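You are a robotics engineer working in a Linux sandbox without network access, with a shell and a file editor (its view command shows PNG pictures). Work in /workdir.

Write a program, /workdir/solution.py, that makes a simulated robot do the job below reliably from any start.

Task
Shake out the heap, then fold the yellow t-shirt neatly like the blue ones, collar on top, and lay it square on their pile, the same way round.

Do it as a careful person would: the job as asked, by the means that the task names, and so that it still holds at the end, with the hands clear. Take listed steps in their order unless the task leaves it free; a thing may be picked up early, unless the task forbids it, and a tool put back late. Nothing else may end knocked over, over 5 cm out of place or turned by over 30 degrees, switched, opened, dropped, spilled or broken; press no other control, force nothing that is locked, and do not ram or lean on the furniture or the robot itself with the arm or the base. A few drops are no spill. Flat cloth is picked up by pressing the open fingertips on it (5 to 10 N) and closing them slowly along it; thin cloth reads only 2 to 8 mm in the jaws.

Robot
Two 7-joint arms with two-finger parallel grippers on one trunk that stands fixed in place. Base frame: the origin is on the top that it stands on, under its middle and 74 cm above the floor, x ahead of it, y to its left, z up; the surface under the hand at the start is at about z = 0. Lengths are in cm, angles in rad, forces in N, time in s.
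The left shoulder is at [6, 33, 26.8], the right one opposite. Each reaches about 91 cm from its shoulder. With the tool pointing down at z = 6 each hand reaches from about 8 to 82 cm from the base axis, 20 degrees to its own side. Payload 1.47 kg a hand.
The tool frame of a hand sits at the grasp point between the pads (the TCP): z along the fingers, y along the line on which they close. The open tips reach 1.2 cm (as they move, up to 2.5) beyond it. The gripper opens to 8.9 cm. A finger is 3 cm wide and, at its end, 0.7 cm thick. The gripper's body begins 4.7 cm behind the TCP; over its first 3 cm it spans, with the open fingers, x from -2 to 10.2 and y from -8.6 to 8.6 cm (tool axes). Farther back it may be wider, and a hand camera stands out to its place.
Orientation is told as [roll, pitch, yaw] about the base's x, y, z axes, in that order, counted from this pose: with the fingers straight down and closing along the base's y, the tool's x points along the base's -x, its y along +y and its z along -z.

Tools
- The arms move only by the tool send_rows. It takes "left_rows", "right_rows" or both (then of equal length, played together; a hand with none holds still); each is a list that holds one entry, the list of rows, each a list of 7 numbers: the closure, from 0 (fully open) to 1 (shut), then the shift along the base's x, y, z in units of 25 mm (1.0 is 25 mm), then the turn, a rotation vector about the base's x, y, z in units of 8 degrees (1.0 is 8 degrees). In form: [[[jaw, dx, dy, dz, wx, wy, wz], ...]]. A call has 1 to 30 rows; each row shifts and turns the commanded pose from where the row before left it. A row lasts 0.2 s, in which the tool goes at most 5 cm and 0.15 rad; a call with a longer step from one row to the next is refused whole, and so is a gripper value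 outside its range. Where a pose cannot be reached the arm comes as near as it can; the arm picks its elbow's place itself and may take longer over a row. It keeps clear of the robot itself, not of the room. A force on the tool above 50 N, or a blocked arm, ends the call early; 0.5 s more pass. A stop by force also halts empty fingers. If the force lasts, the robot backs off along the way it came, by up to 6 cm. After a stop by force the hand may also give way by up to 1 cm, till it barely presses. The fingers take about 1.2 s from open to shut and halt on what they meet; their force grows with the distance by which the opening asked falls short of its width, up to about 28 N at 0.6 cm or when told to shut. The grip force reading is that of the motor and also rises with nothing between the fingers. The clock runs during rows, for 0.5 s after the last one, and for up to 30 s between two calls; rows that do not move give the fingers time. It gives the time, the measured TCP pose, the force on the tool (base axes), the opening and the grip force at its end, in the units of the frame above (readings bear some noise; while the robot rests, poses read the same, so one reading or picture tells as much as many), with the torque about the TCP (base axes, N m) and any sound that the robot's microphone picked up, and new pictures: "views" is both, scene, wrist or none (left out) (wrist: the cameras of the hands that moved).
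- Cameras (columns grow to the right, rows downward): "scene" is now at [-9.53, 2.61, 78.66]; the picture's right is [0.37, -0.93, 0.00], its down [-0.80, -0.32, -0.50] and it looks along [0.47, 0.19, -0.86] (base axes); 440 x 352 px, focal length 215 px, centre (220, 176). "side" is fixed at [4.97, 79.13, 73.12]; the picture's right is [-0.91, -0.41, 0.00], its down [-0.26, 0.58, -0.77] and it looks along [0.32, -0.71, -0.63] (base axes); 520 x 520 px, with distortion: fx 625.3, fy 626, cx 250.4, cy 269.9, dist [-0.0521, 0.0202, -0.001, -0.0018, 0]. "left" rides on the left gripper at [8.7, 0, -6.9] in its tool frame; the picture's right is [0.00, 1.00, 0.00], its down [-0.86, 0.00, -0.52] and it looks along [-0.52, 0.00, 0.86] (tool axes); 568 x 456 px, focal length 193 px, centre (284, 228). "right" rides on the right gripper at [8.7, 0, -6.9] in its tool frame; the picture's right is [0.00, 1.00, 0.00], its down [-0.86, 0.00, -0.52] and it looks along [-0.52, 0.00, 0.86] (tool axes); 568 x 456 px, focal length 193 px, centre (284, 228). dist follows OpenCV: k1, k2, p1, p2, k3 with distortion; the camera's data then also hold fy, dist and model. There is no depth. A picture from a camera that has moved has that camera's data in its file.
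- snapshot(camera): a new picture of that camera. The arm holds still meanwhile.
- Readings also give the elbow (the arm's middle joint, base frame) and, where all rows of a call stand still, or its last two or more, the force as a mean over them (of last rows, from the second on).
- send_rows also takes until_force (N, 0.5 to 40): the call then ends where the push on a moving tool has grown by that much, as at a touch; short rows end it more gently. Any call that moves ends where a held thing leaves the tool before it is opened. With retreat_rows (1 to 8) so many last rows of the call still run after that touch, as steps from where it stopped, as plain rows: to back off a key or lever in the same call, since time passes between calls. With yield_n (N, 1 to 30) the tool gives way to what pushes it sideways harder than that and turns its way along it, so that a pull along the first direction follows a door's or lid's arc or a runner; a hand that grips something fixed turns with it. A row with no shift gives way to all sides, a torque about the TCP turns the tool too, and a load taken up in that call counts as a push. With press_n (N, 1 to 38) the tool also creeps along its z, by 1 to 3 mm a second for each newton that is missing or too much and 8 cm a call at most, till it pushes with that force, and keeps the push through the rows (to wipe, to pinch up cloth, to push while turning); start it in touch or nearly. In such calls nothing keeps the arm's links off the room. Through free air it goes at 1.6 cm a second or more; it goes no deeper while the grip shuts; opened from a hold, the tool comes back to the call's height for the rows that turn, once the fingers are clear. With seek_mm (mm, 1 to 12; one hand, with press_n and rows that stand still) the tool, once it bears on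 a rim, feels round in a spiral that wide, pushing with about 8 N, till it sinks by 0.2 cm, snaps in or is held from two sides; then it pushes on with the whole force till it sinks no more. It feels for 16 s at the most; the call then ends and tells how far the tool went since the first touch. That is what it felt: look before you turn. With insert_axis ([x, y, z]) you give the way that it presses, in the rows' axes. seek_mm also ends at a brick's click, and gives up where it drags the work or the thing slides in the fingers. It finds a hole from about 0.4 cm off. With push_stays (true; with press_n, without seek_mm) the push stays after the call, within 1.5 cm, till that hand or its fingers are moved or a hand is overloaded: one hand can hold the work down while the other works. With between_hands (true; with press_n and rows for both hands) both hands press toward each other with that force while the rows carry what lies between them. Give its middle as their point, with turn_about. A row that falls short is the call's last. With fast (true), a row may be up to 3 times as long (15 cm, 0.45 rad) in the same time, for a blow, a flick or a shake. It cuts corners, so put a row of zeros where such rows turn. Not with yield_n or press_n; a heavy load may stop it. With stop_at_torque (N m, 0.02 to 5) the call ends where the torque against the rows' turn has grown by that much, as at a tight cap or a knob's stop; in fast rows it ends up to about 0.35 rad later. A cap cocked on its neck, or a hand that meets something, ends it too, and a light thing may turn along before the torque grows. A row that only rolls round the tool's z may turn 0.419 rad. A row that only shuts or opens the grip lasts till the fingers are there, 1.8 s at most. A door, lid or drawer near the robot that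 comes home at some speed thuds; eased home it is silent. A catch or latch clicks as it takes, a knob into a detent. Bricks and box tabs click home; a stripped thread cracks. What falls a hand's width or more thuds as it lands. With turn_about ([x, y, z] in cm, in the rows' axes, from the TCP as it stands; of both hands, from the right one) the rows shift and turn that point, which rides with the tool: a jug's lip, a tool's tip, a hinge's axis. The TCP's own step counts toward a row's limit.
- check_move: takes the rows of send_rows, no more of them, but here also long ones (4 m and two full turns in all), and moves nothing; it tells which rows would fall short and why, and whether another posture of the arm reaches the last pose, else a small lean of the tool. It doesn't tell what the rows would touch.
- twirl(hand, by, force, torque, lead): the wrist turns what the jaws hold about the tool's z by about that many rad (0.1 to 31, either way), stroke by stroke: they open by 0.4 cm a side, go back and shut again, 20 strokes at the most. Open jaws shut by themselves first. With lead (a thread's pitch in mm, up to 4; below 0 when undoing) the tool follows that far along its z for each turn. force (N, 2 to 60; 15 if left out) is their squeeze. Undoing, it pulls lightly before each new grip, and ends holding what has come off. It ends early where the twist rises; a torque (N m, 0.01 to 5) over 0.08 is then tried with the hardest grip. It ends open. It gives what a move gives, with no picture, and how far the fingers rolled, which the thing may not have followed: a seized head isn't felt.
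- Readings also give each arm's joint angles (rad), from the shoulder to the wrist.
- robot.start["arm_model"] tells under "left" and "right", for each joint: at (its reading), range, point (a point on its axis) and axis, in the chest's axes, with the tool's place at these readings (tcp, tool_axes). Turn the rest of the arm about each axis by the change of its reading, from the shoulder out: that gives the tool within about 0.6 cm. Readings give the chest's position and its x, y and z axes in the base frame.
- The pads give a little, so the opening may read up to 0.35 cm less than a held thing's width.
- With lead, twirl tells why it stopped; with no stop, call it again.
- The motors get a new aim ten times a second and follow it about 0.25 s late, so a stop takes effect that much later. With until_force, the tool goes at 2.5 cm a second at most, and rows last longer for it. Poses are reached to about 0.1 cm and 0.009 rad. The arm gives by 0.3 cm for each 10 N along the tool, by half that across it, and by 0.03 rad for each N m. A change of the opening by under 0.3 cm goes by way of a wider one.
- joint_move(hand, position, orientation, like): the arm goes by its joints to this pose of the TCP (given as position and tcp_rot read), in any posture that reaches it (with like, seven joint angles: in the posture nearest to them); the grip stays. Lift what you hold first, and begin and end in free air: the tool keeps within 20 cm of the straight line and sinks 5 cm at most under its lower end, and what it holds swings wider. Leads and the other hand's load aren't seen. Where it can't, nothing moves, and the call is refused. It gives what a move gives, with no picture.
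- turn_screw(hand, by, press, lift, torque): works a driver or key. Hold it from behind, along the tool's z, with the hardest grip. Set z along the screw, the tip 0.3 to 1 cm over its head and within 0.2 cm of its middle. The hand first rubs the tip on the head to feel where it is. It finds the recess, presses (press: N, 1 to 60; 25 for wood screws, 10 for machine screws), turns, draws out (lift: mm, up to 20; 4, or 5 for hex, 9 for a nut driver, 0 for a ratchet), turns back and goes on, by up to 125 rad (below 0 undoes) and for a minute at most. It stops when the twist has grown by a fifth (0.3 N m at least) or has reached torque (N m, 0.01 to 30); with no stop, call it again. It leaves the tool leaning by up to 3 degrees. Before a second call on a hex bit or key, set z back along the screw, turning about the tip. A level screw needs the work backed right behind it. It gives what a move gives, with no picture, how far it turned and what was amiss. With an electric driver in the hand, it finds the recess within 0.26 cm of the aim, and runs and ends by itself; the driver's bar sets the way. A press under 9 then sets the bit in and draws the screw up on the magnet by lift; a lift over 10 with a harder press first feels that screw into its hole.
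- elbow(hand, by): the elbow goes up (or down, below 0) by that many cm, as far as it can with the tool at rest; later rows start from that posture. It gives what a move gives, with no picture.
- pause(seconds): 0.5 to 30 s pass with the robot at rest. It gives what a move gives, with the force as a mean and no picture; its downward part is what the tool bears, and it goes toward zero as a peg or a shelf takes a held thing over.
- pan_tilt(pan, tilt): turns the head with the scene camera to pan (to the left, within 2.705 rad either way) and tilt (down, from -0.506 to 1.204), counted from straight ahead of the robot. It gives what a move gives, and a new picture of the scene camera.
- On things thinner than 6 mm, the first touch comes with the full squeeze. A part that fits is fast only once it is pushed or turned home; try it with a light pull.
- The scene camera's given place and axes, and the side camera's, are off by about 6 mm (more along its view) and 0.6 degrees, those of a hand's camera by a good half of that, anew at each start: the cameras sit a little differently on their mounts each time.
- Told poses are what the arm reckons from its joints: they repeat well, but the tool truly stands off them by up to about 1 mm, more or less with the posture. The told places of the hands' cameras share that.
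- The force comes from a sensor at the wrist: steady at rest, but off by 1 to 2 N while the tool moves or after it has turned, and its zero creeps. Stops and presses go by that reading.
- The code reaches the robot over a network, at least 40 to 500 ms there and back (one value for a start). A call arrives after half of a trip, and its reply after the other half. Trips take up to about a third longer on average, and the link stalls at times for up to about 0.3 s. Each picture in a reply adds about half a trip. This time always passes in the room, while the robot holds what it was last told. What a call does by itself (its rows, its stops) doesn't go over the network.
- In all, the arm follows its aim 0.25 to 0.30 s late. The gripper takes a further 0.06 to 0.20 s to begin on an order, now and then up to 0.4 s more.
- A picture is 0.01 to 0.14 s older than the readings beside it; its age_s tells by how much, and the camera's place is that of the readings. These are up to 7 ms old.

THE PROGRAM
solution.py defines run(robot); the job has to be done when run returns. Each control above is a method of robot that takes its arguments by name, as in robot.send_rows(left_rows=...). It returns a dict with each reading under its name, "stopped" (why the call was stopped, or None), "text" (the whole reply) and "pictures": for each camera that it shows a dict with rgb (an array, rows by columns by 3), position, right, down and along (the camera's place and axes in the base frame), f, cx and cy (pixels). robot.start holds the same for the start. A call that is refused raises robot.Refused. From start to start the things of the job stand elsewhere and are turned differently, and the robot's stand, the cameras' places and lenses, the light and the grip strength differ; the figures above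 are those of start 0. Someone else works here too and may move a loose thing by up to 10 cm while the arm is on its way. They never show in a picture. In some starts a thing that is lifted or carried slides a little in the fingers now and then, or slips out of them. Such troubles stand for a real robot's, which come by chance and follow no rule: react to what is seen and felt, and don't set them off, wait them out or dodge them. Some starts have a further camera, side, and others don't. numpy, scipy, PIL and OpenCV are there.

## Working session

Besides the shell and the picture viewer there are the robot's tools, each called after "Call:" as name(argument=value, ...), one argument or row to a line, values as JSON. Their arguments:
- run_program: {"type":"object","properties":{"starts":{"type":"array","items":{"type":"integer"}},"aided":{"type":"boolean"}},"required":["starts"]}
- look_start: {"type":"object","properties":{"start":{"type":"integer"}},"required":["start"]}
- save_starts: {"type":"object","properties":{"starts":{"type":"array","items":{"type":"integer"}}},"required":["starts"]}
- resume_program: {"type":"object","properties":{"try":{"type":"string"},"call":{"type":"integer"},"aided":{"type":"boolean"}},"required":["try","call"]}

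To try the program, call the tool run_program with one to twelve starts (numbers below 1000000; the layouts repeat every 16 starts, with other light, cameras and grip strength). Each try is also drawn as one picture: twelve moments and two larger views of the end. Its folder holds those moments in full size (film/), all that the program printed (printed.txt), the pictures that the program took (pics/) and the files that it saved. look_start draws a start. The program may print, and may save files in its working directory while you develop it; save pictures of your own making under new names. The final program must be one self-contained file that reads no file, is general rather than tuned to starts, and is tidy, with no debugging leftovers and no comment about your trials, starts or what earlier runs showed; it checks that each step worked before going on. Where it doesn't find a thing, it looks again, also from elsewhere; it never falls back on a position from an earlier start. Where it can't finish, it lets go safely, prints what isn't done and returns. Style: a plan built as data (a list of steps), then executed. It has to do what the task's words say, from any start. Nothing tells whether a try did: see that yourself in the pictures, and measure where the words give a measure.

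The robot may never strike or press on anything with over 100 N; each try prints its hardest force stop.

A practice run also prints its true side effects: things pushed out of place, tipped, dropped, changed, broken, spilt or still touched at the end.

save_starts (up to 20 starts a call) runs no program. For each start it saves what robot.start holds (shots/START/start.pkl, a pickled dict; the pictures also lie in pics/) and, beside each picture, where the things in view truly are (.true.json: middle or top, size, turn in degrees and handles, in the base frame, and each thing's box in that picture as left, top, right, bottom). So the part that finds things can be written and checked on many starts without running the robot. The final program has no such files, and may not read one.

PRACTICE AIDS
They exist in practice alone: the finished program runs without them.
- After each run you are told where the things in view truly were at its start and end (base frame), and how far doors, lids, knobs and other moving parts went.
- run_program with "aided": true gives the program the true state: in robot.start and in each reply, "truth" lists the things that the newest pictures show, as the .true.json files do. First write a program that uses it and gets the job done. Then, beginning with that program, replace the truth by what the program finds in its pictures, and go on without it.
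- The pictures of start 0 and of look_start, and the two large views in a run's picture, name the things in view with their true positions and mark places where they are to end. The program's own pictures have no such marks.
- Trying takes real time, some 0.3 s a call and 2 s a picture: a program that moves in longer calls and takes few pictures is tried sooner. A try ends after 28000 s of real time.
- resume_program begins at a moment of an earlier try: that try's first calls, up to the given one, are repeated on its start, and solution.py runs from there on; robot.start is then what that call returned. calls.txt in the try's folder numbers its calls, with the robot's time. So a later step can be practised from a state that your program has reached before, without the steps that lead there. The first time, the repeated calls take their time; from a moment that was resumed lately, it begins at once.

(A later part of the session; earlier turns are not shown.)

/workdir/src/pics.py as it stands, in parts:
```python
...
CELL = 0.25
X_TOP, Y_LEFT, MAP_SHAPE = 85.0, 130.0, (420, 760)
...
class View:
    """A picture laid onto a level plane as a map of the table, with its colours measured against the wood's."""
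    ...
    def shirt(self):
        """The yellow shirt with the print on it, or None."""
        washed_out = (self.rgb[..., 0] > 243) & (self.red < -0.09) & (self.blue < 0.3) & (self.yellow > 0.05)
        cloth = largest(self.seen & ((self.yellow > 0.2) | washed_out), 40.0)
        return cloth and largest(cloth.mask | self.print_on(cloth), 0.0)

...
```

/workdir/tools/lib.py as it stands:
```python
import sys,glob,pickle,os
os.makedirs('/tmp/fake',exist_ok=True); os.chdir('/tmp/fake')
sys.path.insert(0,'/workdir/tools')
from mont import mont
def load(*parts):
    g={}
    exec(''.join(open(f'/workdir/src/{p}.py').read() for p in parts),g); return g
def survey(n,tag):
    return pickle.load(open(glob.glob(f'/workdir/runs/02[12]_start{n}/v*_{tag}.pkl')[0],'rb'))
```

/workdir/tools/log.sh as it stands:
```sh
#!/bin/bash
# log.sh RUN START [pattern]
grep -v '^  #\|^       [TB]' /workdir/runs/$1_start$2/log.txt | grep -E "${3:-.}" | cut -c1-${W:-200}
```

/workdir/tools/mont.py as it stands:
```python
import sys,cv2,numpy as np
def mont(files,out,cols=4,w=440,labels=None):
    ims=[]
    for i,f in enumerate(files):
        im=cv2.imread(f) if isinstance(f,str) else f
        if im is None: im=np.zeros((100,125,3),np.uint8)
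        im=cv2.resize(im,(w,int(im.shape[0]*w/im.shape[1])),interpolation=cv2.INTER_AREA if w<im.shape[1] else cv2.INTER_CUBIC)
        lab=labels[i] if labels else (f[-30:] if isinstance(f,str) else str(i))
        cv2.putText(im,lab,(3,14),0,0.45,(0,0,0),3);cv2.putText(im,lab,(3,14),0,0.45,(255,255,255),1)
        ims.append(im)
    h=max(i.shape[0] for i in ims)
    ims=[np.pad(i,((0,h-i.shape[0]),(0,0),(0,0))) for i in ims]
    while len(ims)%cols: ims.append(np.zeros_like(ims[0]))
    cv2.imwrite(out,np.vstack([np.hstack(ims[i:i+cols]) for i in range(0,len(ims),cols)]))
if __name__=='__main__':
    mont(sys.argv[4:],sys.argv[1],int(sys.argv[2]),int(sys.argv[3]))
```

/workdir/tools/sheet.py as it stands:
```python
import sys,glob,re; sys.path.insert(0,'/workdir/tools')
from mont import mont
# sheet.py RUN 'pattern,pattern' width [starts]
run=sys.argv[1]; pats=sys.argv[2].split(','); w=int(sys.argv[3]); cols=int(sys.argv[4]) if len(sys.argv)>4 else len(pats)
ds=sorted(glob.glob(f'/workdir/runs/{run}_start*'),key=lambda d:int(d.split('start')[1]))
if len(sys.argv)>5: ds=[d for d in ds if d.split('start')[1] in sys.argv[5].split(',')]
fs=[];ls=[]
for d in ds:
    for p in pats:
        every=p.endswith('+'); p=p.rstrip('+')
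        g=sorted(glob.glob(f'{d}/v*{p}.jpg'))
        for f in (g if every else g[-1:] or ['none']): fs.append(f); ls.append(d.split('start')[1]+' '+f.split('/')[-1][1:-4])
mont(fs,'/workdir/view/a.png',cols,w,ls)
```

```bash
cd /workdir && ls runs | tail -30; ls runs/026_*3 | head -80; cat shots/3/pics/*scene.true.json | head -120
```

```text
022_start14
022_start15
022_start8
022_start9
023_start0
023_start1
023_start11
023_start12
023_start13
023_start15
023_start2
023_start3
023_start5
023_start7
023_start8
023_start9
024_start1
025_start5
026_start0
026_start10
026_start11
026_start12
026_start13
026_start14
026_start15
026_start3
026_start4
026_start6
026_start7
026_start9
runs/026_start13:
calls.txt
film
film.png
log.txt
pics
printed.txt
solution.py
state008.pkl
state018.pkl
state020.pkl
state034.pkl
state036.pkl
state046.pkl
state056.pkl
state072.pkl
state086.pkl
state088.pkl
state099.pkl
state110.pkl
state122.pkl
state137.pkl
state150.pkl
v001_pile.jpg
v001_pile.pkl
v002_survey.jpg
v002_survey.pkl
v003_heap.jpg
v003_heap.pkl
v004_line.jpg
v004_line.pkl
v005_line.jpg
v005_line.pkl
v006_diag.jpg
v006_diag.pkl
v007_shoulders.jpg
v007_shoulders.pkl
v008_open.jpg
v008_open.pkl
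v009_flat.jpg
v009_flat.pkl
v010_side.jpg
v010_side.pkl
v011_side.jpg
v011_side.pkl
v012_strip.jpg
v012_strip.pkl
v013_packet.jpg
v013_packet.pkl
v014_pile.jpg
v014_pile.pkl
v015_pile.jpg
v015_pile.pkl
v016_pile.jpg
v016_pile.pkl
v017_packet.jpg
v017_packet.pkl
v018_load.jpg
v018_load.pkl
v019_load.jpg
v019_load.pkl
v020_load.jpg
v020_load.pkl
v021_load.jpg
v021_load.pkl

runs/026_start3:
calls.txt
film
film.png
log.txt
pics
printed.txt
solution.py
state007.pkl
state017.pkl
state019.pkl
state031.pkl
state034.pkl
state036.pkl
{"time_s": 0.0, "things": [{"name": "yellow t-shirt", "centre": [33.4, 0.5, 3.5], "corners": [[24.0, -1.6, 4.5], [33.7, -11.2, 0.4], [44.7, -0.4, 0.2], [29.1, 9.0, 4.5]], "top_z": 9.7, "own_corners": [[30.0, 4.1, 0.1], [34.3, 0.9, 0.1], [32.9, -11.2, 0.1], [30.4, -3.1, 0.1]], "lies_open": 0.16, "neck": [31.9, -3.0, 5.8], "box": [216, 155, 264, 199]}, {"name": "red link lead", "centre": [44.8, -27.0, 0.3], "corners": [[43.1, -23.4, 0.2], [42.6, -32.3, 0.6], [47.0, -32.3, 0.6], [46.5, -23.4, 0.2]], "top_z": 0.6, "box": [289, 161, 311, 172]}, {"name": "blue link lead", "centre": [34.8, -25.0, 0.2], "corners": [[33.3, -19.2, 0.2], [32.6, -32.3, 0.6], [37.0, -32.3, 0.6], [36.4, -19.2, 0.2]], "top_z": 0.6, "box": [280, 179, 313, 192]}, {"name": "red barrel plug", "centre": [42.6, -34.3, 0.6], "size": [1.1, 1.1, 4.2], "yaw": -3.0, "tilt": 90, "foot_top_z": [0.0, 1.1]}, {"name": "blue barrel plug", "centre": [37.0, -34.3, 0.6], "size": [1.1, 1.1, 4.2], "yaw": 180.0, "tilt": 90, "foot_top_z": [0.0, 1.1]}, {"name": "red barrel plug", "centre": [47.0, -34.3, 0.6], "size": [1.1, 1.1, 4.2], "yaw": -176.0, "tilt": 90, "foot_top_z": [0.0, 1.1]}, {"name": "blue barrel plug", "centre": [32.6, -34.3, 0.6], "size": [1.1, 1.1, 4.2], "yaw": 0.0, "tilt": 90, "foot_top_z":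 [0.0, 1.1]}, {"name": "white link lead", "centre": [24.8, -27.5, 0.3], "corners": [[23.2, -24.2, 0.2], [22.6, -32.3, 0.6], [27.0, -32.3, 0.6], [26.4, -24.2, 0.2]], "top_z": 0.6, "box": [292, 201, 314, 215]}, {"name": "white barrel plug", "centre": [27.0, -34.3, 0.6], "size": [1.1, 1.1, 4.2], "yaw": -175.0, "tilt": 90, "foot_top_z": [0.0, 1.1]}, {"name": "white barrel plug", "centre": [22.6, -34.3, 0.6], "size": [1.1, 1.1, 4.2], "yaw": -4.0, "tilt": 90, "foot_top_z": [0.0, 1.1]}]}
```

```bash
cd /workdir && python3 tools/sheet.py 026 'diag+,open+,flat+' 250 8 3,13,4,14,6,7,9,10 2>/dev/null; cat runs/026_start3/printed.txt | head -30; tools/log.sh 026 3 | grep -v '^off' | head -80
```

```text
lay it out corner to corner: the left arm fell short
VARIANT {'short': 1.0, 'z': 1.6, 'stroke': 3.0, 'sleeve': 0.25, 'hem_in': 2.0, 'hem_half': 8.5, 'pull': 0.0, 'pair': True, 'over': 1.5, 'shoulder': 0.45, 'hem_bite': 2.4, 'hem_jaws': 1.570796326794896
STEP look over the table @0 r0
elbow left 1.13
pile <16.5 66.5 -26.6deg 28.0x23.4> <16.5 66.5 -26.6deg 23.5x20.3>
table 74.75 -17.75 12.25 <45.3 9.0 0.0deg 49.0x35.2> <16.5 66.5 -26.6deg 24.5x21.3>
STEP pick up the heap @7 r23
elbow left 1.46
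elbow left 0.64
hover right 1.375 0.0
STEP shake it out @17 r166
STEP take its lowest corner @19 r269
hover left 0.75 0.0
STEP lay it out corner to corner @31 r586
SETBACK lay it out corner to corner the left arm fell short
STEP shake it out @34 r634
STEP take its lowest corner @36 r711
hover left 0.0 0.0
STEP lay it out corner to corner @45 r852
taut 47.285935025083866
hem 24.8 0.64 1171
STEP lay it out by the shoulders @54 r1061
elbow right 0.71
collar <50.2 -10.7 128.6deg 0.0x35.2> 0.24 True 1174.75
hover left 0.0 0.0
taut 29.805852400913448
hem 32.4 0.92 1348
STEP lay it flat by the hem @71 r1404
hem 32.4 0.92 1339
hover left 0.0 0.0
taut 32.50946275833181
STEP see that it lies flat @85 r1568
flat <45.2 7.6 2.0deg 48.9x35.0> 0.97 0.996 1.003 0.182 site <45.3 9.0 0.0deg 49.0x35.2>
STEP fold in the right side @87 r1576
flap -1 -12.2 19.2 8.3 right 0.05
flap -1 22.0 14.8 5.8 left -3.19
hover right 0.125 0.0
side -1 <45.6 7.6 2.1deg 48.9x35.0> 15.6 20.2 20.8 18.8 17.4 17.5 17.5 17.6 17.7 | 10.1 10.1 10.0 10.2 10.1 10.1 9.8 9.7 9.4
STEP fold in the left side @98 r1681
flap 1 -12.2 18.0 7.2 left 0.01
hover left 0.0 0.0
side 1 <45.6 7.8 1.2deg 48.9x35.0> 9.6 10.0 9.9 10.3 11.0 11.1 12.5 15.4 17.5 | 10.1 10.0 10.1 10.2 10.0 10.1 9.8 9.6 9.2
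flap 1 19.8 15.1 6.1 left -3.01
hover left 0.75 0.0
side 1 <45.7 7.7 0.9deg 48.9x35.0> 10.1 10.3 9.9 10.3 10.3 10.2 9.9 10.0 10.0 | 10.2 10.0 10.1 10.2 10.0 9.8 9.9 9.5 9.3
STEP fold the collar end over @120 r1951
hover left 3.6875 0.0
packet <58.9 8.2 3.1deg 23.8x21.0> 0.949
STEP bring the pile up to it @131 r2074
pile <16.5 66.6 -26.9deg 28.0x22.9> <16.4 66.6 -26.6deg 23.4x20.2>
station <31.1 6.7 3.1deg 28.0x23.4>
push plan 3.39 [19.  +0.j   2.9-53.2j  0.  +0.j ] [0.19 0.33 0.  ]
push (19+0j) 0.19 (-15.5-0.9j) 1.7
pile <33.8 59.6 -16.2deg 28.2x23.3> <33.7 59.7 -18.0deg 23.2x20.7>
push plan 2.1 [0.  +0.j  3.4-53.1j 0.  +0.j ] [0.   0.34 0.  ]
push (3.4-53.1j) 0.34 (-1.3+13.2j) 2.15
pile <31.1 7.6 3.1deg 28.0x23.2> <30.9 7.4 1.4deg 23.0x20.4>
STEP lay it on the pile @144 r2123
packet <58.9 8.2 3.2deg 23.9x21.0> 0.947
hover left 0.0 0.0
loaded <32.3 7.7 3.1deg 25.6x23.1> <31.1 7.1 0.0deg 23.8x21.3>
load <0.3 -0.4 -1.4deg 23.8x21.3>
STEP put the pile back @156 r2308
loaded <32.3 7.7 3.0deg 25.6x23.1> <31.1 7.2 -0.0deg 23.8x21.5>
push plan 3.11 [  0.  +0.j    4.8+51.3j -25.  +0.j ] [ 0.   -0.27 -0.25]
push (4.8+51.3j) -0.27 (-1.6-13.2j) 2.19
loaded <45.5 56.7 -12.2deg 16.3x22.9> <45.2 56.2 -19.3deg 13.8x20.8>
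push plan 1.41 [  0. +0.j  -24.9+0.3j   0. +0.j ] [ 0.   -0.25  0.  ]
push (-24.9+0.3j) -0.25 (15.5-1.1j) 1.28
elbow left 0.77
loaded <18.2 65.7 -26.6deg 25.3x22.8> <16.9 65.8 -27.9deg 23.3x21.6>
```

View /workdir/view/a.png

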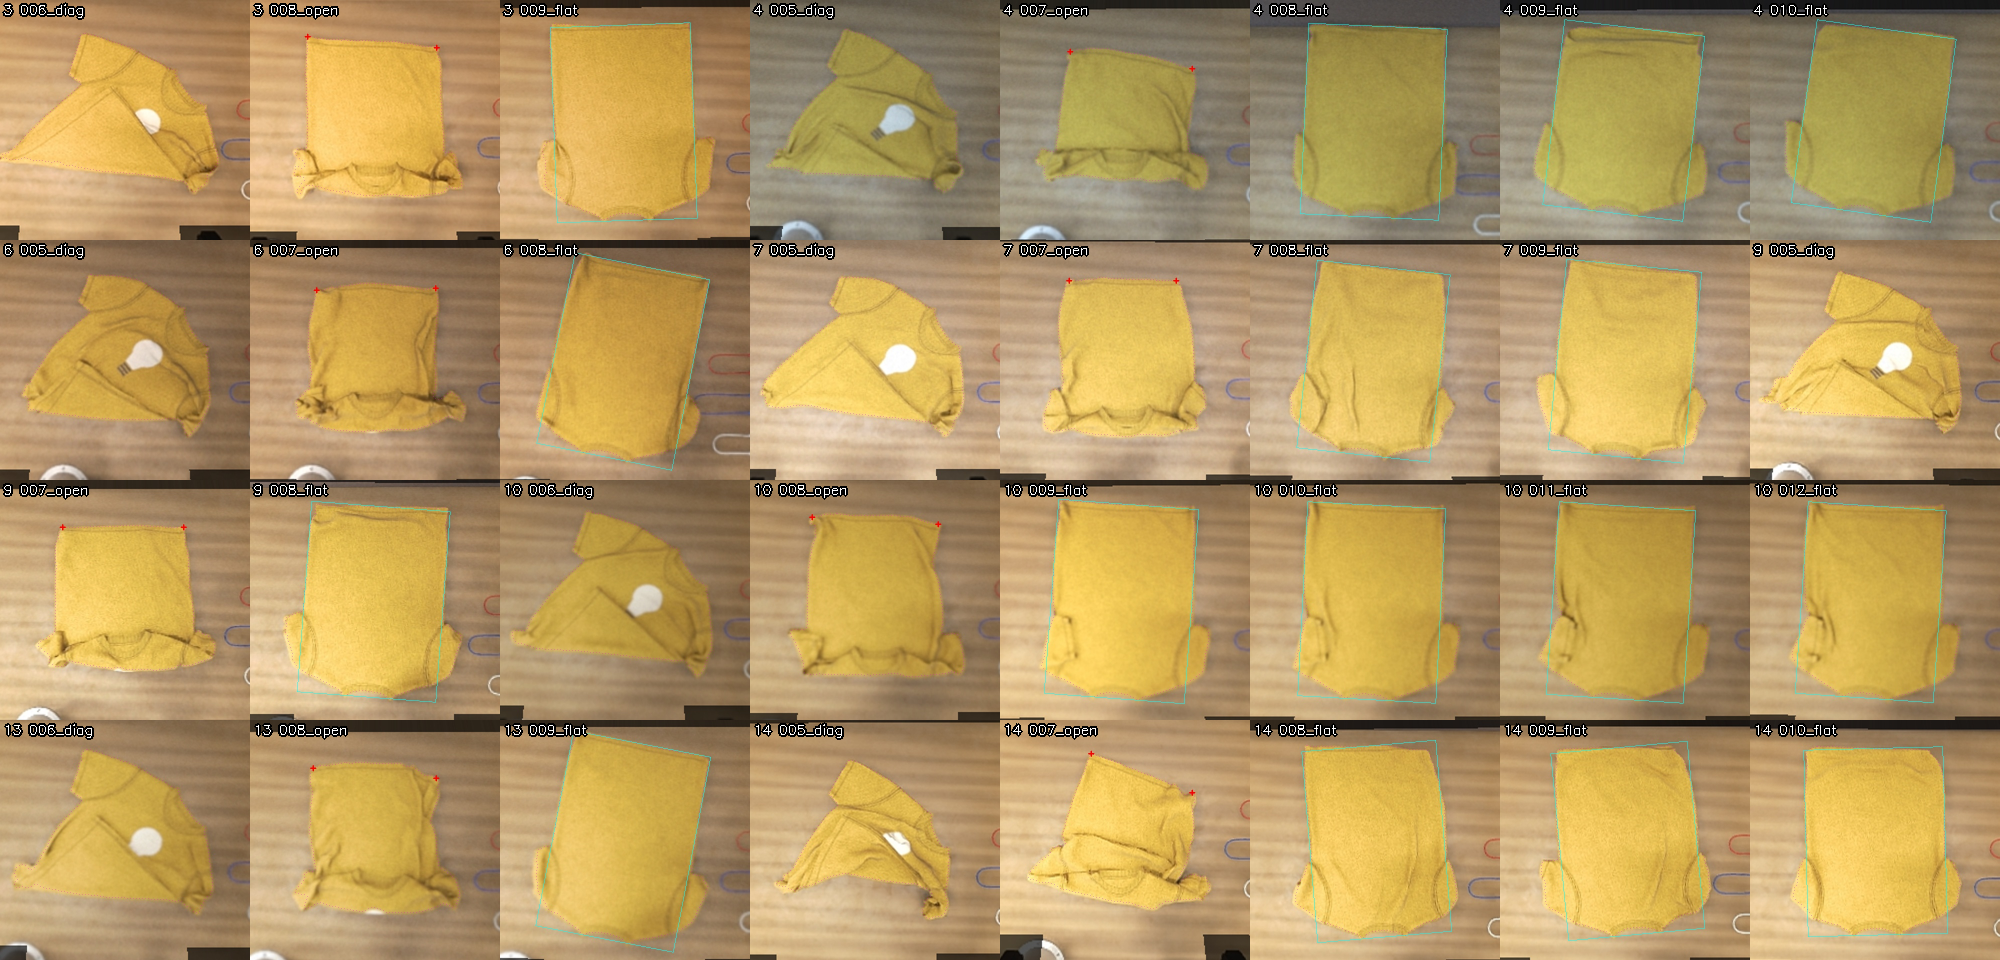

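```bash
cd /workdir && grep -v '^       [TB]' runs/026_start3/log.txt | sed -n 28,52p | cut -c1-330; for s in 0 11 12 15 9; do echo == $s; tools/log.sh 026 $s 'SETBACK|missed|FAIL'; done
```

```text
  #23 r385 t61.1  L[30.3 16.4 40.3] F[-0.8 -1.2 -0.9] o8.88 j7 0.4 ez52 R[67.5 -10.5 13.7] F[-0.7 0.4 -5.5] o0.72 j7 1.8 ez49
  #24 r394 t62.1  L[30.3 16.4 40.3] F[-0.8 -1.0 -0.9] o8.88 j7 0.4 ez52 R[67.6 -10.5 13.7] F[-0.6 0.4 -5.4] o0.72 j7 1.8 ez49
  #26 r421 t65.0  L[45.6 0.7 15.4] F[-0.9 -1.0 -0.5] o4.23 j7 0.2 ez54 R[67.6 -10.6 13.7] F[-0.4 0.4 -5.3] o0.72 j7 1.8 ez49
hover left 0.75 0.0
  #28 r443 t67.3  L[45.6 0.6 6.4] F[-0.8 -0.9 -0.9] o4.23 j7 0.2 ez52 R[67.6 -10.6 13.7] F[-0.4 0.5 -5.5] o0.72 j7 1.8 ez49
  #29 r459 t68.7  L[45.7 0.4 2.7] F[-3.3 0.0 12.1] o4.32 j7 0.3 ez50 R[67.6 -10.6 13.7] F[-0.5 0.4 -5.4] o0.72 j7 1.8 ez49
  #30 r563 t77.9  L[45.6 0.6 2.9] F[0.1 -2.2 4.1] o0.72 j7 0.3 ez51 R[67.6 -10.6 13.7] F[-0.5 0.5 -5.4] o0.72 j7 1.8 ez49
  #31 r586 t79.7  L[45.4 0.8 22.5] F[-0.7 -1.1 -2.2] o0.63 j7 0.1 ez55 R[67.6 -10.6 13.7] F[-0.3 0.5 -5.2] o0.72 j7 1.8 ez49
STEP lay it out corner to corner @31 r586
  #32 r596 t80.7  L[44.5 1.7 23.5] F[-0.5 -0.8 -1.5] o0.63 j7 0.1 ez56 R[67.1 -10.1 15.0] F[-0.3 0.4 -5.2] o0.72 j7 1.7 ez51
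off left [28.04  1.26] [43.3 22.9 39.3] right hand out of reach, approached as far as the arm can: row 1 (row 1: the arm would meet the other arm; short by 1.1 cm and 0.052 rad)
off right [38.77  1.43] [40.2 -2.4 39.3] right hand out of reach, approached as far as the arm can: row 1 (row 1: the arm would meet the other arm; short by 1.1 cm and 0.052 rad)
SETBACK lay it out corner to corner the left arm fell short
  #33 r612 t82.2  L[44.5 1.7 23.6] F[-0.7 -1.3 -0.8] o6.24 j7 0.1 ez56 R[67.1 -10.0 15.0] F[-0.4 0.5 -5.3] o0.72 j7 1.7 ez51
  #34 r634 t85.3  L[32.0 50.1 40.5] F[-0.6 -1.1 -1.0] o8.88 j7 0.2 ez55 R[67.1 -10.0 15.0] F[-0.7 0.5 -5.4] o0.72 j7 1.7 ez51
STEP shake it out @34 r634
  #35 r689 t92.0  L[32.0 50.0 40.5] F[-0.8 -0.7 -0.7] o8.88 j7 0.2 ez55 R[38.0 7.5 61.2] F[-0.4 0.0 -5.2] o0.72 j7 1.5 ez56
  #36 r711 t94.5  L[32.0 50.0 40.5] F[-0.7 -0.9 -1.0] o8.88 j7 0.2 ez55 R[38.0 7.5 61.2] F[-0.3 0.2 -5.4] o0.72 j7 1.5 ez56
STEP take its lowest corner @36 r711
  #37 r744 t98.9  L[32.0 50.0 40.5] F[-0.6 -0.9 -0.9] o8.88 j7 0.2 ez55 R[61.8 -5.6 26.6] F[-0.5 -0.5 -5.1] o0.69 j7 1.0 ez49
  #38 r759 t101.5  L[30.3 16.3 40.5] F[-0.7 -0.9 -1.0] o8.88 j7 0.4 ez51 R[61.8 -5.7 26.6] F[-0.6 -0.3 -5.1] o0.69 j7 1.0 ez49
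  #40 r778 t104.1  L[40.2 6.3 15.4] F[-0.7 -0.8 -0.9] o4.23 j7 0.1 ez56 R[61.8 -5.7 26.6] F[-0.6 -0.2 -5.0] o0.69 j7 1.0 ez49
hover left 0.0 0.0
  #42 r791 t105.6  L[40.3 6.3 6.6] F[-1.1 -1.2 -0.3] o4.23 j7 0.3 ez55 R[61.8 -5.6 26.6] F[-0.6 -0.3 -5.0] o0.69 j7 1.0 ez49
  #43 r801 t107.0  L[40.5 6.2 2.6] F[-1.7 0.6 9.2] o4.32 j7 0.3 ez53 R[61.8 -5.7 26.6] F[-0.5 -0.3 -5.1] o0.69 j7 1.0 ez49
== 0
SETBACK see that it lies flat the shirt does not lie smooth in its place
SETBACK lay it flat by the hem the shirt does not lie on its front with its hem open
SETBACK lay it out by the shoulders the triangle does not show the shirt's front
SETBACK lay it out by the shoulders the collar does not lie free
SETBACK take its lowest corner the right hand cannot reach [43. 46.  0.]
SETBACK take its lowest corner the right hand cannot reach [45. 45.  0.]
FAIL TimeoutError('dev limit') ^^^^^^^^^^^^^^^^^^^^^^^^^^^^^^^^^^^^^^^^^^^^^^^^^^^^^^^^^^^^^^^^^^^^^^^^^^^^^^^^^^^^^^^^^^^^^^
== 11
SETBACK lay it flat by the hem the shirt does not lie on its front with its hem open
SETBACK lay it out by the shoulders the collar does not lie free
SETBACK lay it out by the shoulders the collar does not lie free
FAIL TimeoutError('dev limit') ^^^^^^^^^^^^^^^^^^^^^^^^^^^^^^^^^^^^^^^^^^^^^^
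== 12
SETBACK pick up the heap the right arm fell short
SETBACK pick up the heap the right arm fell short
SETBACK pick up the heap the right arm fell short
SETBACK lay it out by the shoulders the collar does not lie free
SETBACK see that it lies flat the shirt does not lie smooth in its place
missed ['left']
SETBACK fold the collar end over stopped in row 1 (left hand): the held thing left the tool; the commanded pose is now the measured one
SETBACK lay it out by the shoulders the triangle does not show the shirt's front
FAIL TimeoutError('dev limit') ^^^^^^^^^^^^^^^^^^^^^^^^^^^^^^^^
== 15
SETBACK lay it out by the shoulders the triangle does not show the shirt's front
SETBACK lay it out by the shoulders the triangle does not show the shirt's front
SETBACK lay it flat by the hem the right arm fell short
FAIL TimeoutError('dev limit') l_force=1.5)
== 9
missed ['left']
```

```bash
cd /workdir && python3 tools/sheet.py 026 'diag+,open+,flat+' 250 8 0,11,12,15 2>/dev/null
```

```text
(no output)
```

View /workdir/view/a.png

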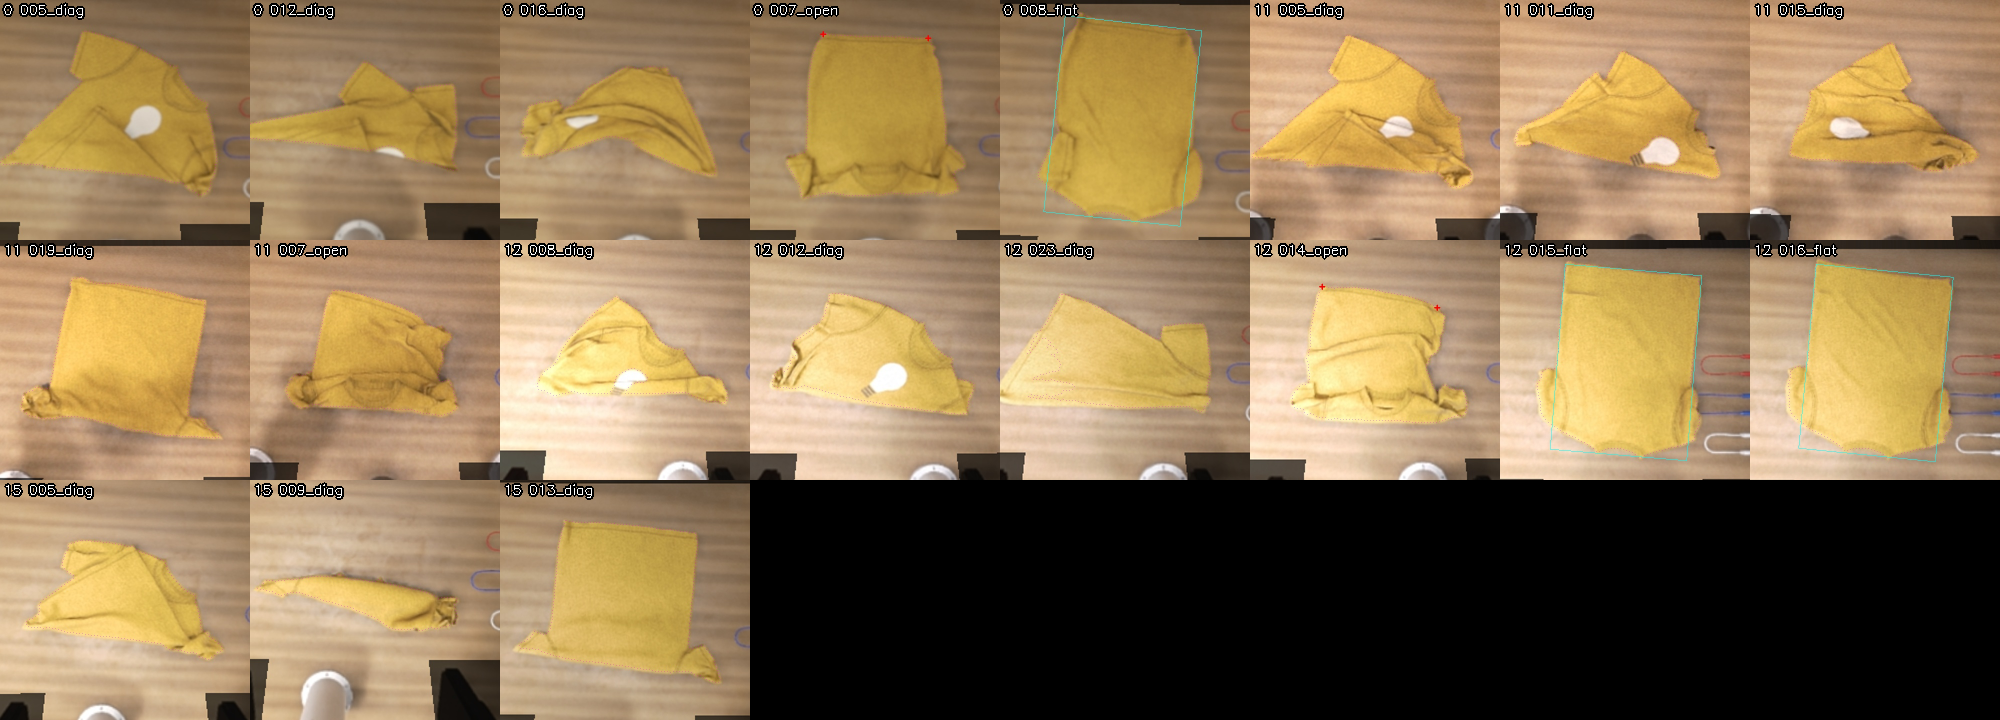

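```bash
cd /workdir && cat > tools/opens.py <<'E'
import sys,re,glob,collections
res=collections.defaultdict(list)
for run in sys.argv[1:]:
  for d in sorted(glob.glob(f'/workdir/runs/{run}_start*'),key=lambda d:int(d.split('start')[1])):
    step=None;prev=[8,8]
    for l in open(d+'/log.txt',errors='ignore'):
        if l.startswith('STEP'): step=l[5:].split(' @')[0]
        if l.startswith('  #'):
            op=list(map(float,re.findall(r' o(-?[\d.]+)',l)))
            if len(op)!=2: continue
            for i in(0,1):
                if prev[i]>3 and op[i]<2: res[step].append(f"{d.split('start')[1]}{'LR'[i]}:{op[i]}")
            prev=op
for k,v in res.items(): print(k,*v)
E
python3 tools/opens.py 026; grep -v '^       [TB]' runs/026_start9/log.txt | grep -B6 -A8 missed | cut -c1-200;  python3 tools/sheet.py 026 'strip+,packet' 300 6 3,13,6,7,9,12 2>/dev/null
```

```text
pick up the heap 0R:0.72 0R:0.61 0L:0.45 0R:0.61 3R:0.75 4R:0.66 6R:0.7 7R:0.75 9R:0.7 10R:0.65 11R:0.37 11R:0.75 11L:0.68 11R:0.41 12R:0.72 12R:0.68 12L:0.72 13R:0.71 14R:0.44 15R:0.66 15L:0.43 15L:0.74 15R:0.55
take its lowest corner 0L:0.51 0L:0.51 0R:0.48 0R:0.45 0L:0.88 0L:0.8 3L:0.72 3L:0.36 4L:0.66 6L:0.82 7L:0.68 9L:0.48 10L:0.72 10L:0.76 11L:0.54 11L:0.27 11R:0.61 11R:0.85 11L:0.71 11L:0.44 11R:0.65 12L:0.79 12L:0.72 12R:0.52 12L:0.68 13L:0.69 13L:0.48 14L:0.36 15L:0.74 15R:0.74 15L:0.43 15R:0.55 15L:0.62 15L:0.43 15R:0.74
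lay it out by the shoulders 0L:0.29 0R:0.29 3L:0.36 3R:0.33 4L:0.45 4R:0.45 6L:0.43 6R:0.31 7L:0.39 7R:0.36 9L:0.26 9R:0.35 10L:0.29 10R:0.5 11L:0.37 11R:0.61 12L:0.4 12R:0.4 13L:0.24 13R:0.32 14L:0.64 14R:0.64
lay it flat by the hem 0L:0.35 0R:0.45 3L:0.27 3R:0.24 4L:0.35 4R:0.28 4L:0.28 4R:0.28 4L:0.28 4R:0.24 6L:0.43 6R:0.27 7L:0.29 7R:0.29 7L:0.23 7R:0.23 9L:0.29 9R:0.19 10L:0.43 10R:0.36 10L:0.5 10R:0.25 10L:0.36 10R:0.32 10L:0.4 10R:0.25 12L:0.4 12R:0.32 12L:0.32 12R:0.36 13L:0.41 13R:0.36 14L:0.64 14R:0.4 14L:0.12 14R:0.36 14L:0.36 14R:0.64
fold in the right side 3L:0.24 3R:0.36 4L:0.32 4R:0.38 6L:0.27 6R:0.35 7R:0.31 7R:0.23 9L:0.29 9R:0.45 10R:0.32 10R:0.61 12R:0.85 12L:0.36 13L:0.32 13R:0.41 14R:0.4 14R:0.56
fold in the left side 3L:0.45 3L:0.21 4L:0.21 4L:0.32 6L:0.35 6R:0.47 7L:0.36 7L:0.36 9L:0.38 9L:0.0 9L:0.32 10L:0.36 10L:0.4 12L:0.29 12L:0.2 13L:0.32 13R:0.32 14L:0.44 14L:0.16
fold the collar end over 3L:0.27 3R:0.51 4L:0.35 4R:0.32 6L:0.27 6R:0.27 7L:0.52 7R:0.23 9L:0.29 9R:0.29 10L:0.32 10R:0.4 12L:0.0 12R:0.32 13L:0.28 13R:0.36 14L:0.28 14R:0.64
lay it on the pile 3L:0.69 3R:0.75 4L:0.84 4R:0.8 6L:0.94 6R:0.66 7L:0.75 7R:0.83 9R:0.7 13L:0.69 13R:0.76 14L:0.76 14R:0.76
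flap 1 16.3 15.0 6.0 left -0.1
  #99 r1360 t233.6  L[58.5 25.5 15.5] F[-1.1 -0.9 -0.2] o4.29 j7 0.0 ez55 R[32.1 -32.0 40.5] F[-0.3 0.3 -0.3] o8.9 j7 1.0 ez52
hover left 0.25 0.0
  #101 r1362 t235.1  L[58.5 25.6 6.5] F[-1.2 -1.1 -0.6] o4.29 j7 -0.0 ez52 R[32.1 -32.0 40.5] F[0.0 0.1 -0.1] o8.9 j7 1.0 ez52
  #102 r1366 t236.5  L[58.6 25.4 2.7] F[-1.6 -1.8 6.4] o4.35 j7 -0.1 ez51 R[32.1 -32.0 40.6] F[0.1 -0.1 -0.1] o8.9 j7 1.0 ez52
  #103 r1386 t239.4  L[58.6 23.8 2.8] F[-0.8 0.5 6.6] o0.0 j7 -0.0 ez51 R[32.1 -32.0 40.6] F[0.3 0.2 0.3] o8.9 j7 1.0 ez52
missed ['left']
  #104 r1393 t240.6  L[58.3 23.6 6.5] F[-1.2 -1.0 -0.3] o0.0 j7 0.0 ez52 R[32.1 -32.0 40.5] F[-0.1 0.0 0.4] o8.9 j7 1.0 ez52
  #105 r1397 t242.1  L[58.4 24.6 6.4] F[-1.0 -1.0 -0.5] o4.29 j7 -0.0 ez52 R[32.1 -32.0 40.5] F[-0.2 -0.4 0.3] o8.9 j7 1.0 ez52
  #106 r1401 t243.4  L[58.6 24.4 2.7] F[-2.2 -2.1 7.3] o4.35 j7 -0.0 ez51 R[32.1 -32.0 40.6] F[-0.2 -0.1 -0.1] o8.9 j7 1.0 ez52
  #107 r1422 t246.4  L[58.5 22.7 2.8] F[0.1 0.0 4.5] o0.32 j7 0.0 ez50 R[32.1 -32.0 40.5] F[-0.3 -0.1 -0.2] o8.9 j7 1.0 ez52
  #108 r1445 t249.3  L[60.1 11.2 4.0] F[-1.6 -0.8 -0.1] o0.32 j7 0.5 ez50 R[32.1 -32.0 40.5] F[-0.1 0.1 -0.5] o8.9 j7 1.0 ez52
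  #109 r1459 t251.7  L[59.8 7.7 13.4] F[-1.5 -1.1 -0.4] o2.43 j7 0.5 ez53 R[32.1 -32.0 40.5] F[-0.2 0.5 0.0] o8.9 j7 1.0 ez52
  #110 r1463 t256.4  L[32.4 10.1 44.5] F[-1.3 -0.6 0.0] o8.9 j7 0.9 ez55 R[32.1 -32.0 40.5] F[-0.1 -0.2 -0.1] o8.9 j7 1.0 ez52
side 1 <41.9 9.7 -7.6deg 47.8x34.7> 10.4 10.3 10.1 9.9 9.8 9.7 9.3 9.0 9.1 | 10.6 10.9 10.8 10.9 10.5 10.0 9.4 8.7 7.8
```

View /workdir/view/a.png

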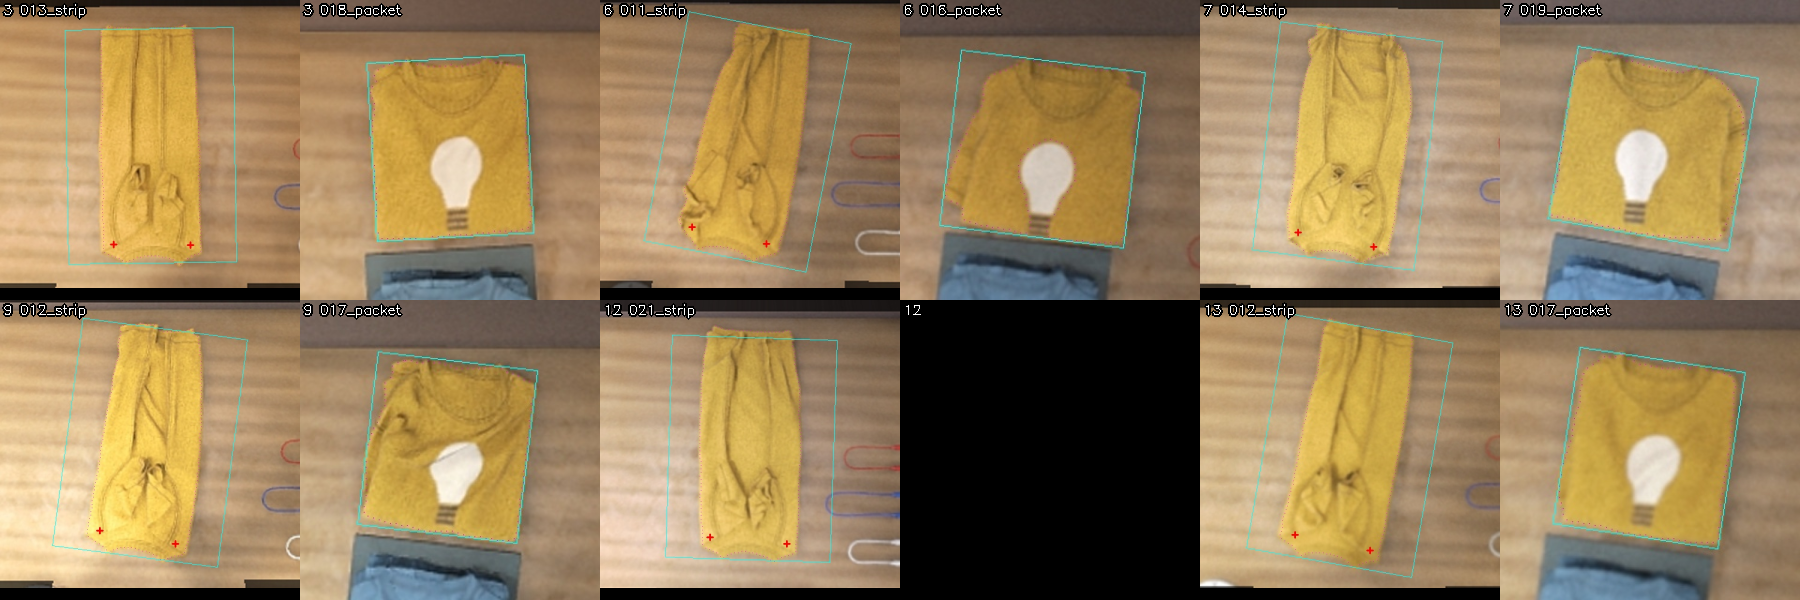

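```bash
cd /workdir && python3 tools/sheet.py 026 'load+' 280 7 3,13,4,14,7 2>/dev/null; for s in 3 13 4 14 7; do tools/log.sh 026 $s 'loaded'; done
```

```text
loaded <32.3 7.7 3.1deg 25.6x23.1> <31.1 7.1 0.0deg 23.8x21.3>
loaded <32.3 7.7 3.0deg 25.6x23.1> <31.1 7.2 -0.0deg 23.8x21.5>
loaded <45.5 56.7 -12.2deg 16.3x22.9> <45.2 56.2 -19.3deg 13.8x20.8>
loaded <18.2 65.7 -26.6deg 25.3x22.8> <16.9 65.8 -27.9deg 23.3x21.6>
loaded <28.6 7.8 -7.9deg 25.4x23.7> <27.2 7.5 -10.6deg 23.5x22.6>
loaded <28.6 7.8 -7.9deg 25.4x23.7> <27.1 7.5 -11.3deg 23.5x22.6>
loaded <38.2 58.9 -11.3deg 23.0x23.3> <36.4 59.0 -17.5deg 21.4x22.0>
loaded <14.2 67.3 -26.6deg 25.0x23.3> <13.0 67.4 -30.1deg 22.9x21.8>
loaded <31.8 12.6 -5.0deg 25.3x22.3> <30.9 12.2 -5.2deg 23.4x21.5>
loaded <31.8 12.6 -5.0deg 25.2x22.3> <30.9 12.3 -5.0deg 23.4x21.5>
loaded <36.0 74.9 0.0deg 25.0x22.2> <35.1 74.5 0.0deg 23.2x21.5>
loaded <11.2 74.1 0.0deg 25.0x22.8> <10.4 74.0 0.0deg 23.2x21.5>
loaded <33.3 11.0 3.2deg 27.1x22.3> <32.8 11.1 3.9deg 24.5x22.5>
loaded <33.3 11.0 3.3deg 27.1x22.4> <32.8 11.0 3.0deg 24.8x22.3>
loaded <33.1 63.9 -4.8deg 27.0x22.4> <34.5 63.6 -9.0deg 21.8x22.3>
loaded <19.4 66.5 -14.9deg 27.4x22.1> <19.1 66.9 -12.4deg 24.3x22.6>
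loaded <31.0 5.8 -11.1deg 26.0x24.3> <30.4 5.9 -15.5deg 23.9x24.6>
loaded <31.1 5.8 -11.3deg 26.0x24.3> <30.4 5.9 -15.2deg 24.0x24.6>
loaded <32.0 66.3 6.5deg 25.9x24.4> <31.1 66.2 2.4deg 24.0x24.6>
loaded <13.8 63.4 16.9deg 26.0x24.5> <12.9 63.2 13.8deg 24.0x24.6>
```

View /workdir/view/a.png

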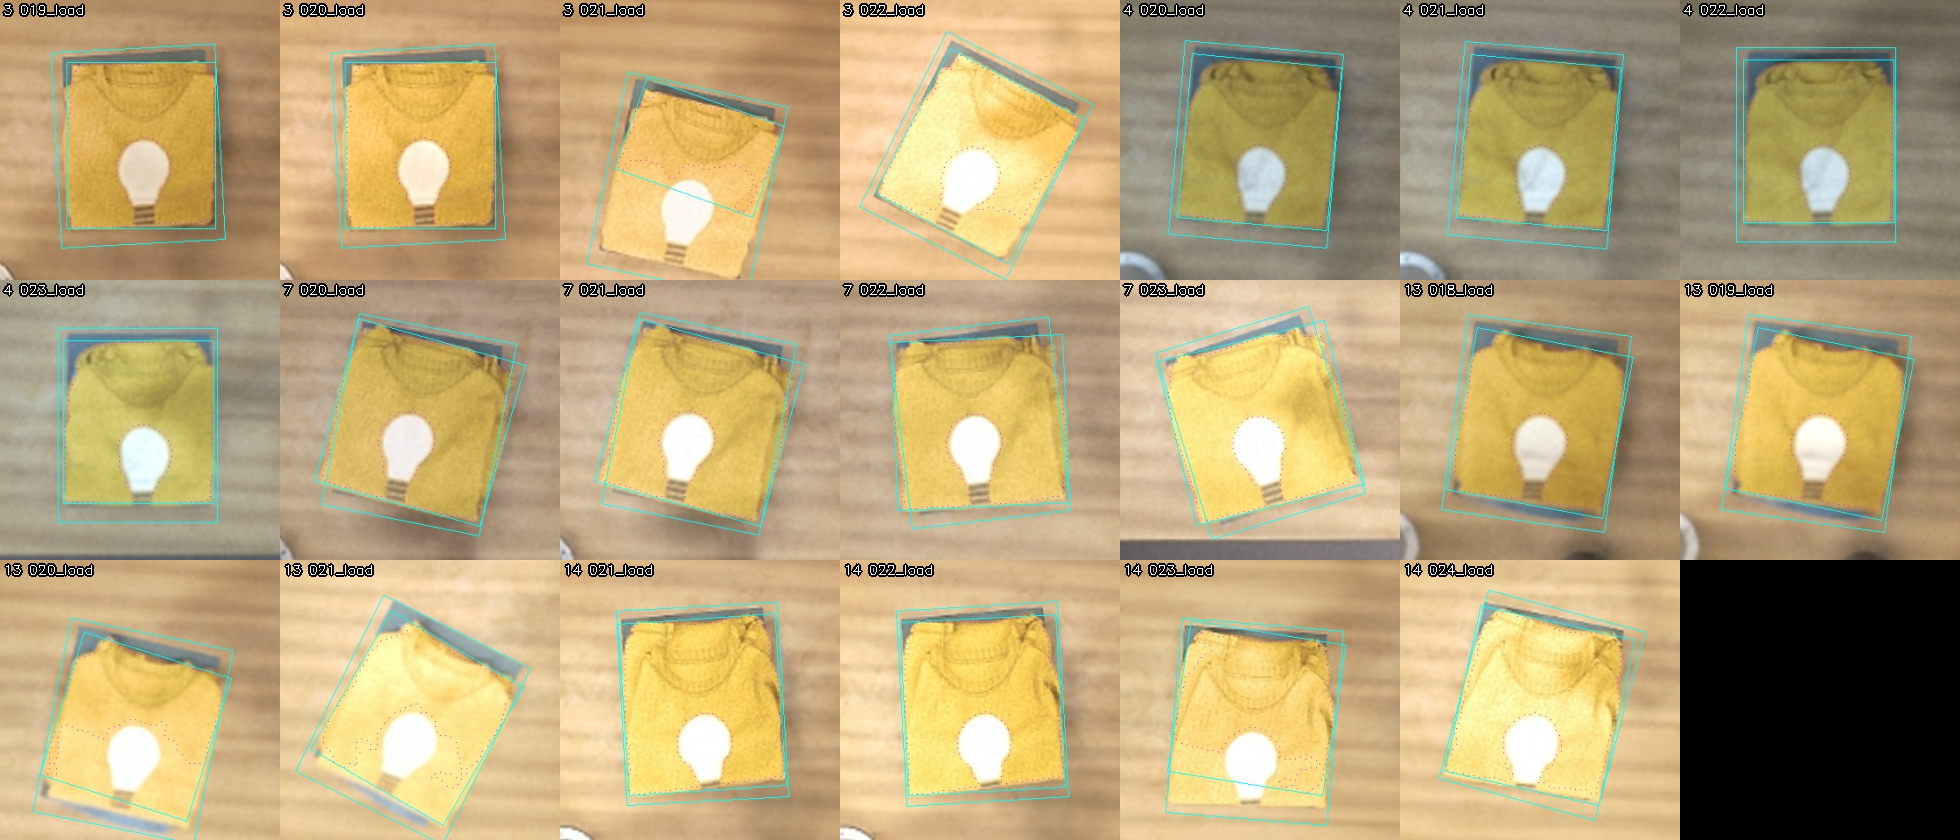

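```bash
cd /workdir && cat > /tmp/gl.py <<'E'
import sys; sys.path.insert(0,'/workdir/tools')
from lib import *
g=load('head','arms','pics'); globals().update(g)
fs=[];ls=[]
for k,f in enumerate(['026_start3/v021_load','026_start3/v022_load','026_start13/v020_load','026_start13/v021_load','026_start14/v023_load','026_start14/v024_load']):
    pic,t=pickle.load(open('/workdir/runs/'+f+'.pkl','rb')); v=View(pic,6.8); sh=v.shirt()
    c=np.rint([(Y_LEFT-sh.centre[1])/CELL,(X_TOP-sh.centre[0])/CELL]).astype(int)
    cut=lambda im:im[max(c[1]-90,0):c[1]+110,c[0]-100:c[0]+100]
    for j,im in enumerate([np.clip(v.rgb[...,::-1],0,255).astype(np.uint8),cv2.applyColorMap(np.clip(v.yellow*500+50,0,255).astype(np.uint8),cv2.COLORMAP_JET),cv2.applyColorMap(np.clip(-v.red*800+100,0,255).astype(np.uint8),cv2.COLORMAP_JET)]):
        cv2.imwrite(f'/tmp/fake/g{k}{j}.png',cut(im)); fs.append(f'/tmp/fake/g{k}{j}.png'); ls.append(f[9:]+' '+['rgb','yellow','-red'][j])
mont(fs,'/workdir/view/a.png',6,300,ls)
E
python3 /tmp/gl.py
```

```text
(no output)
```

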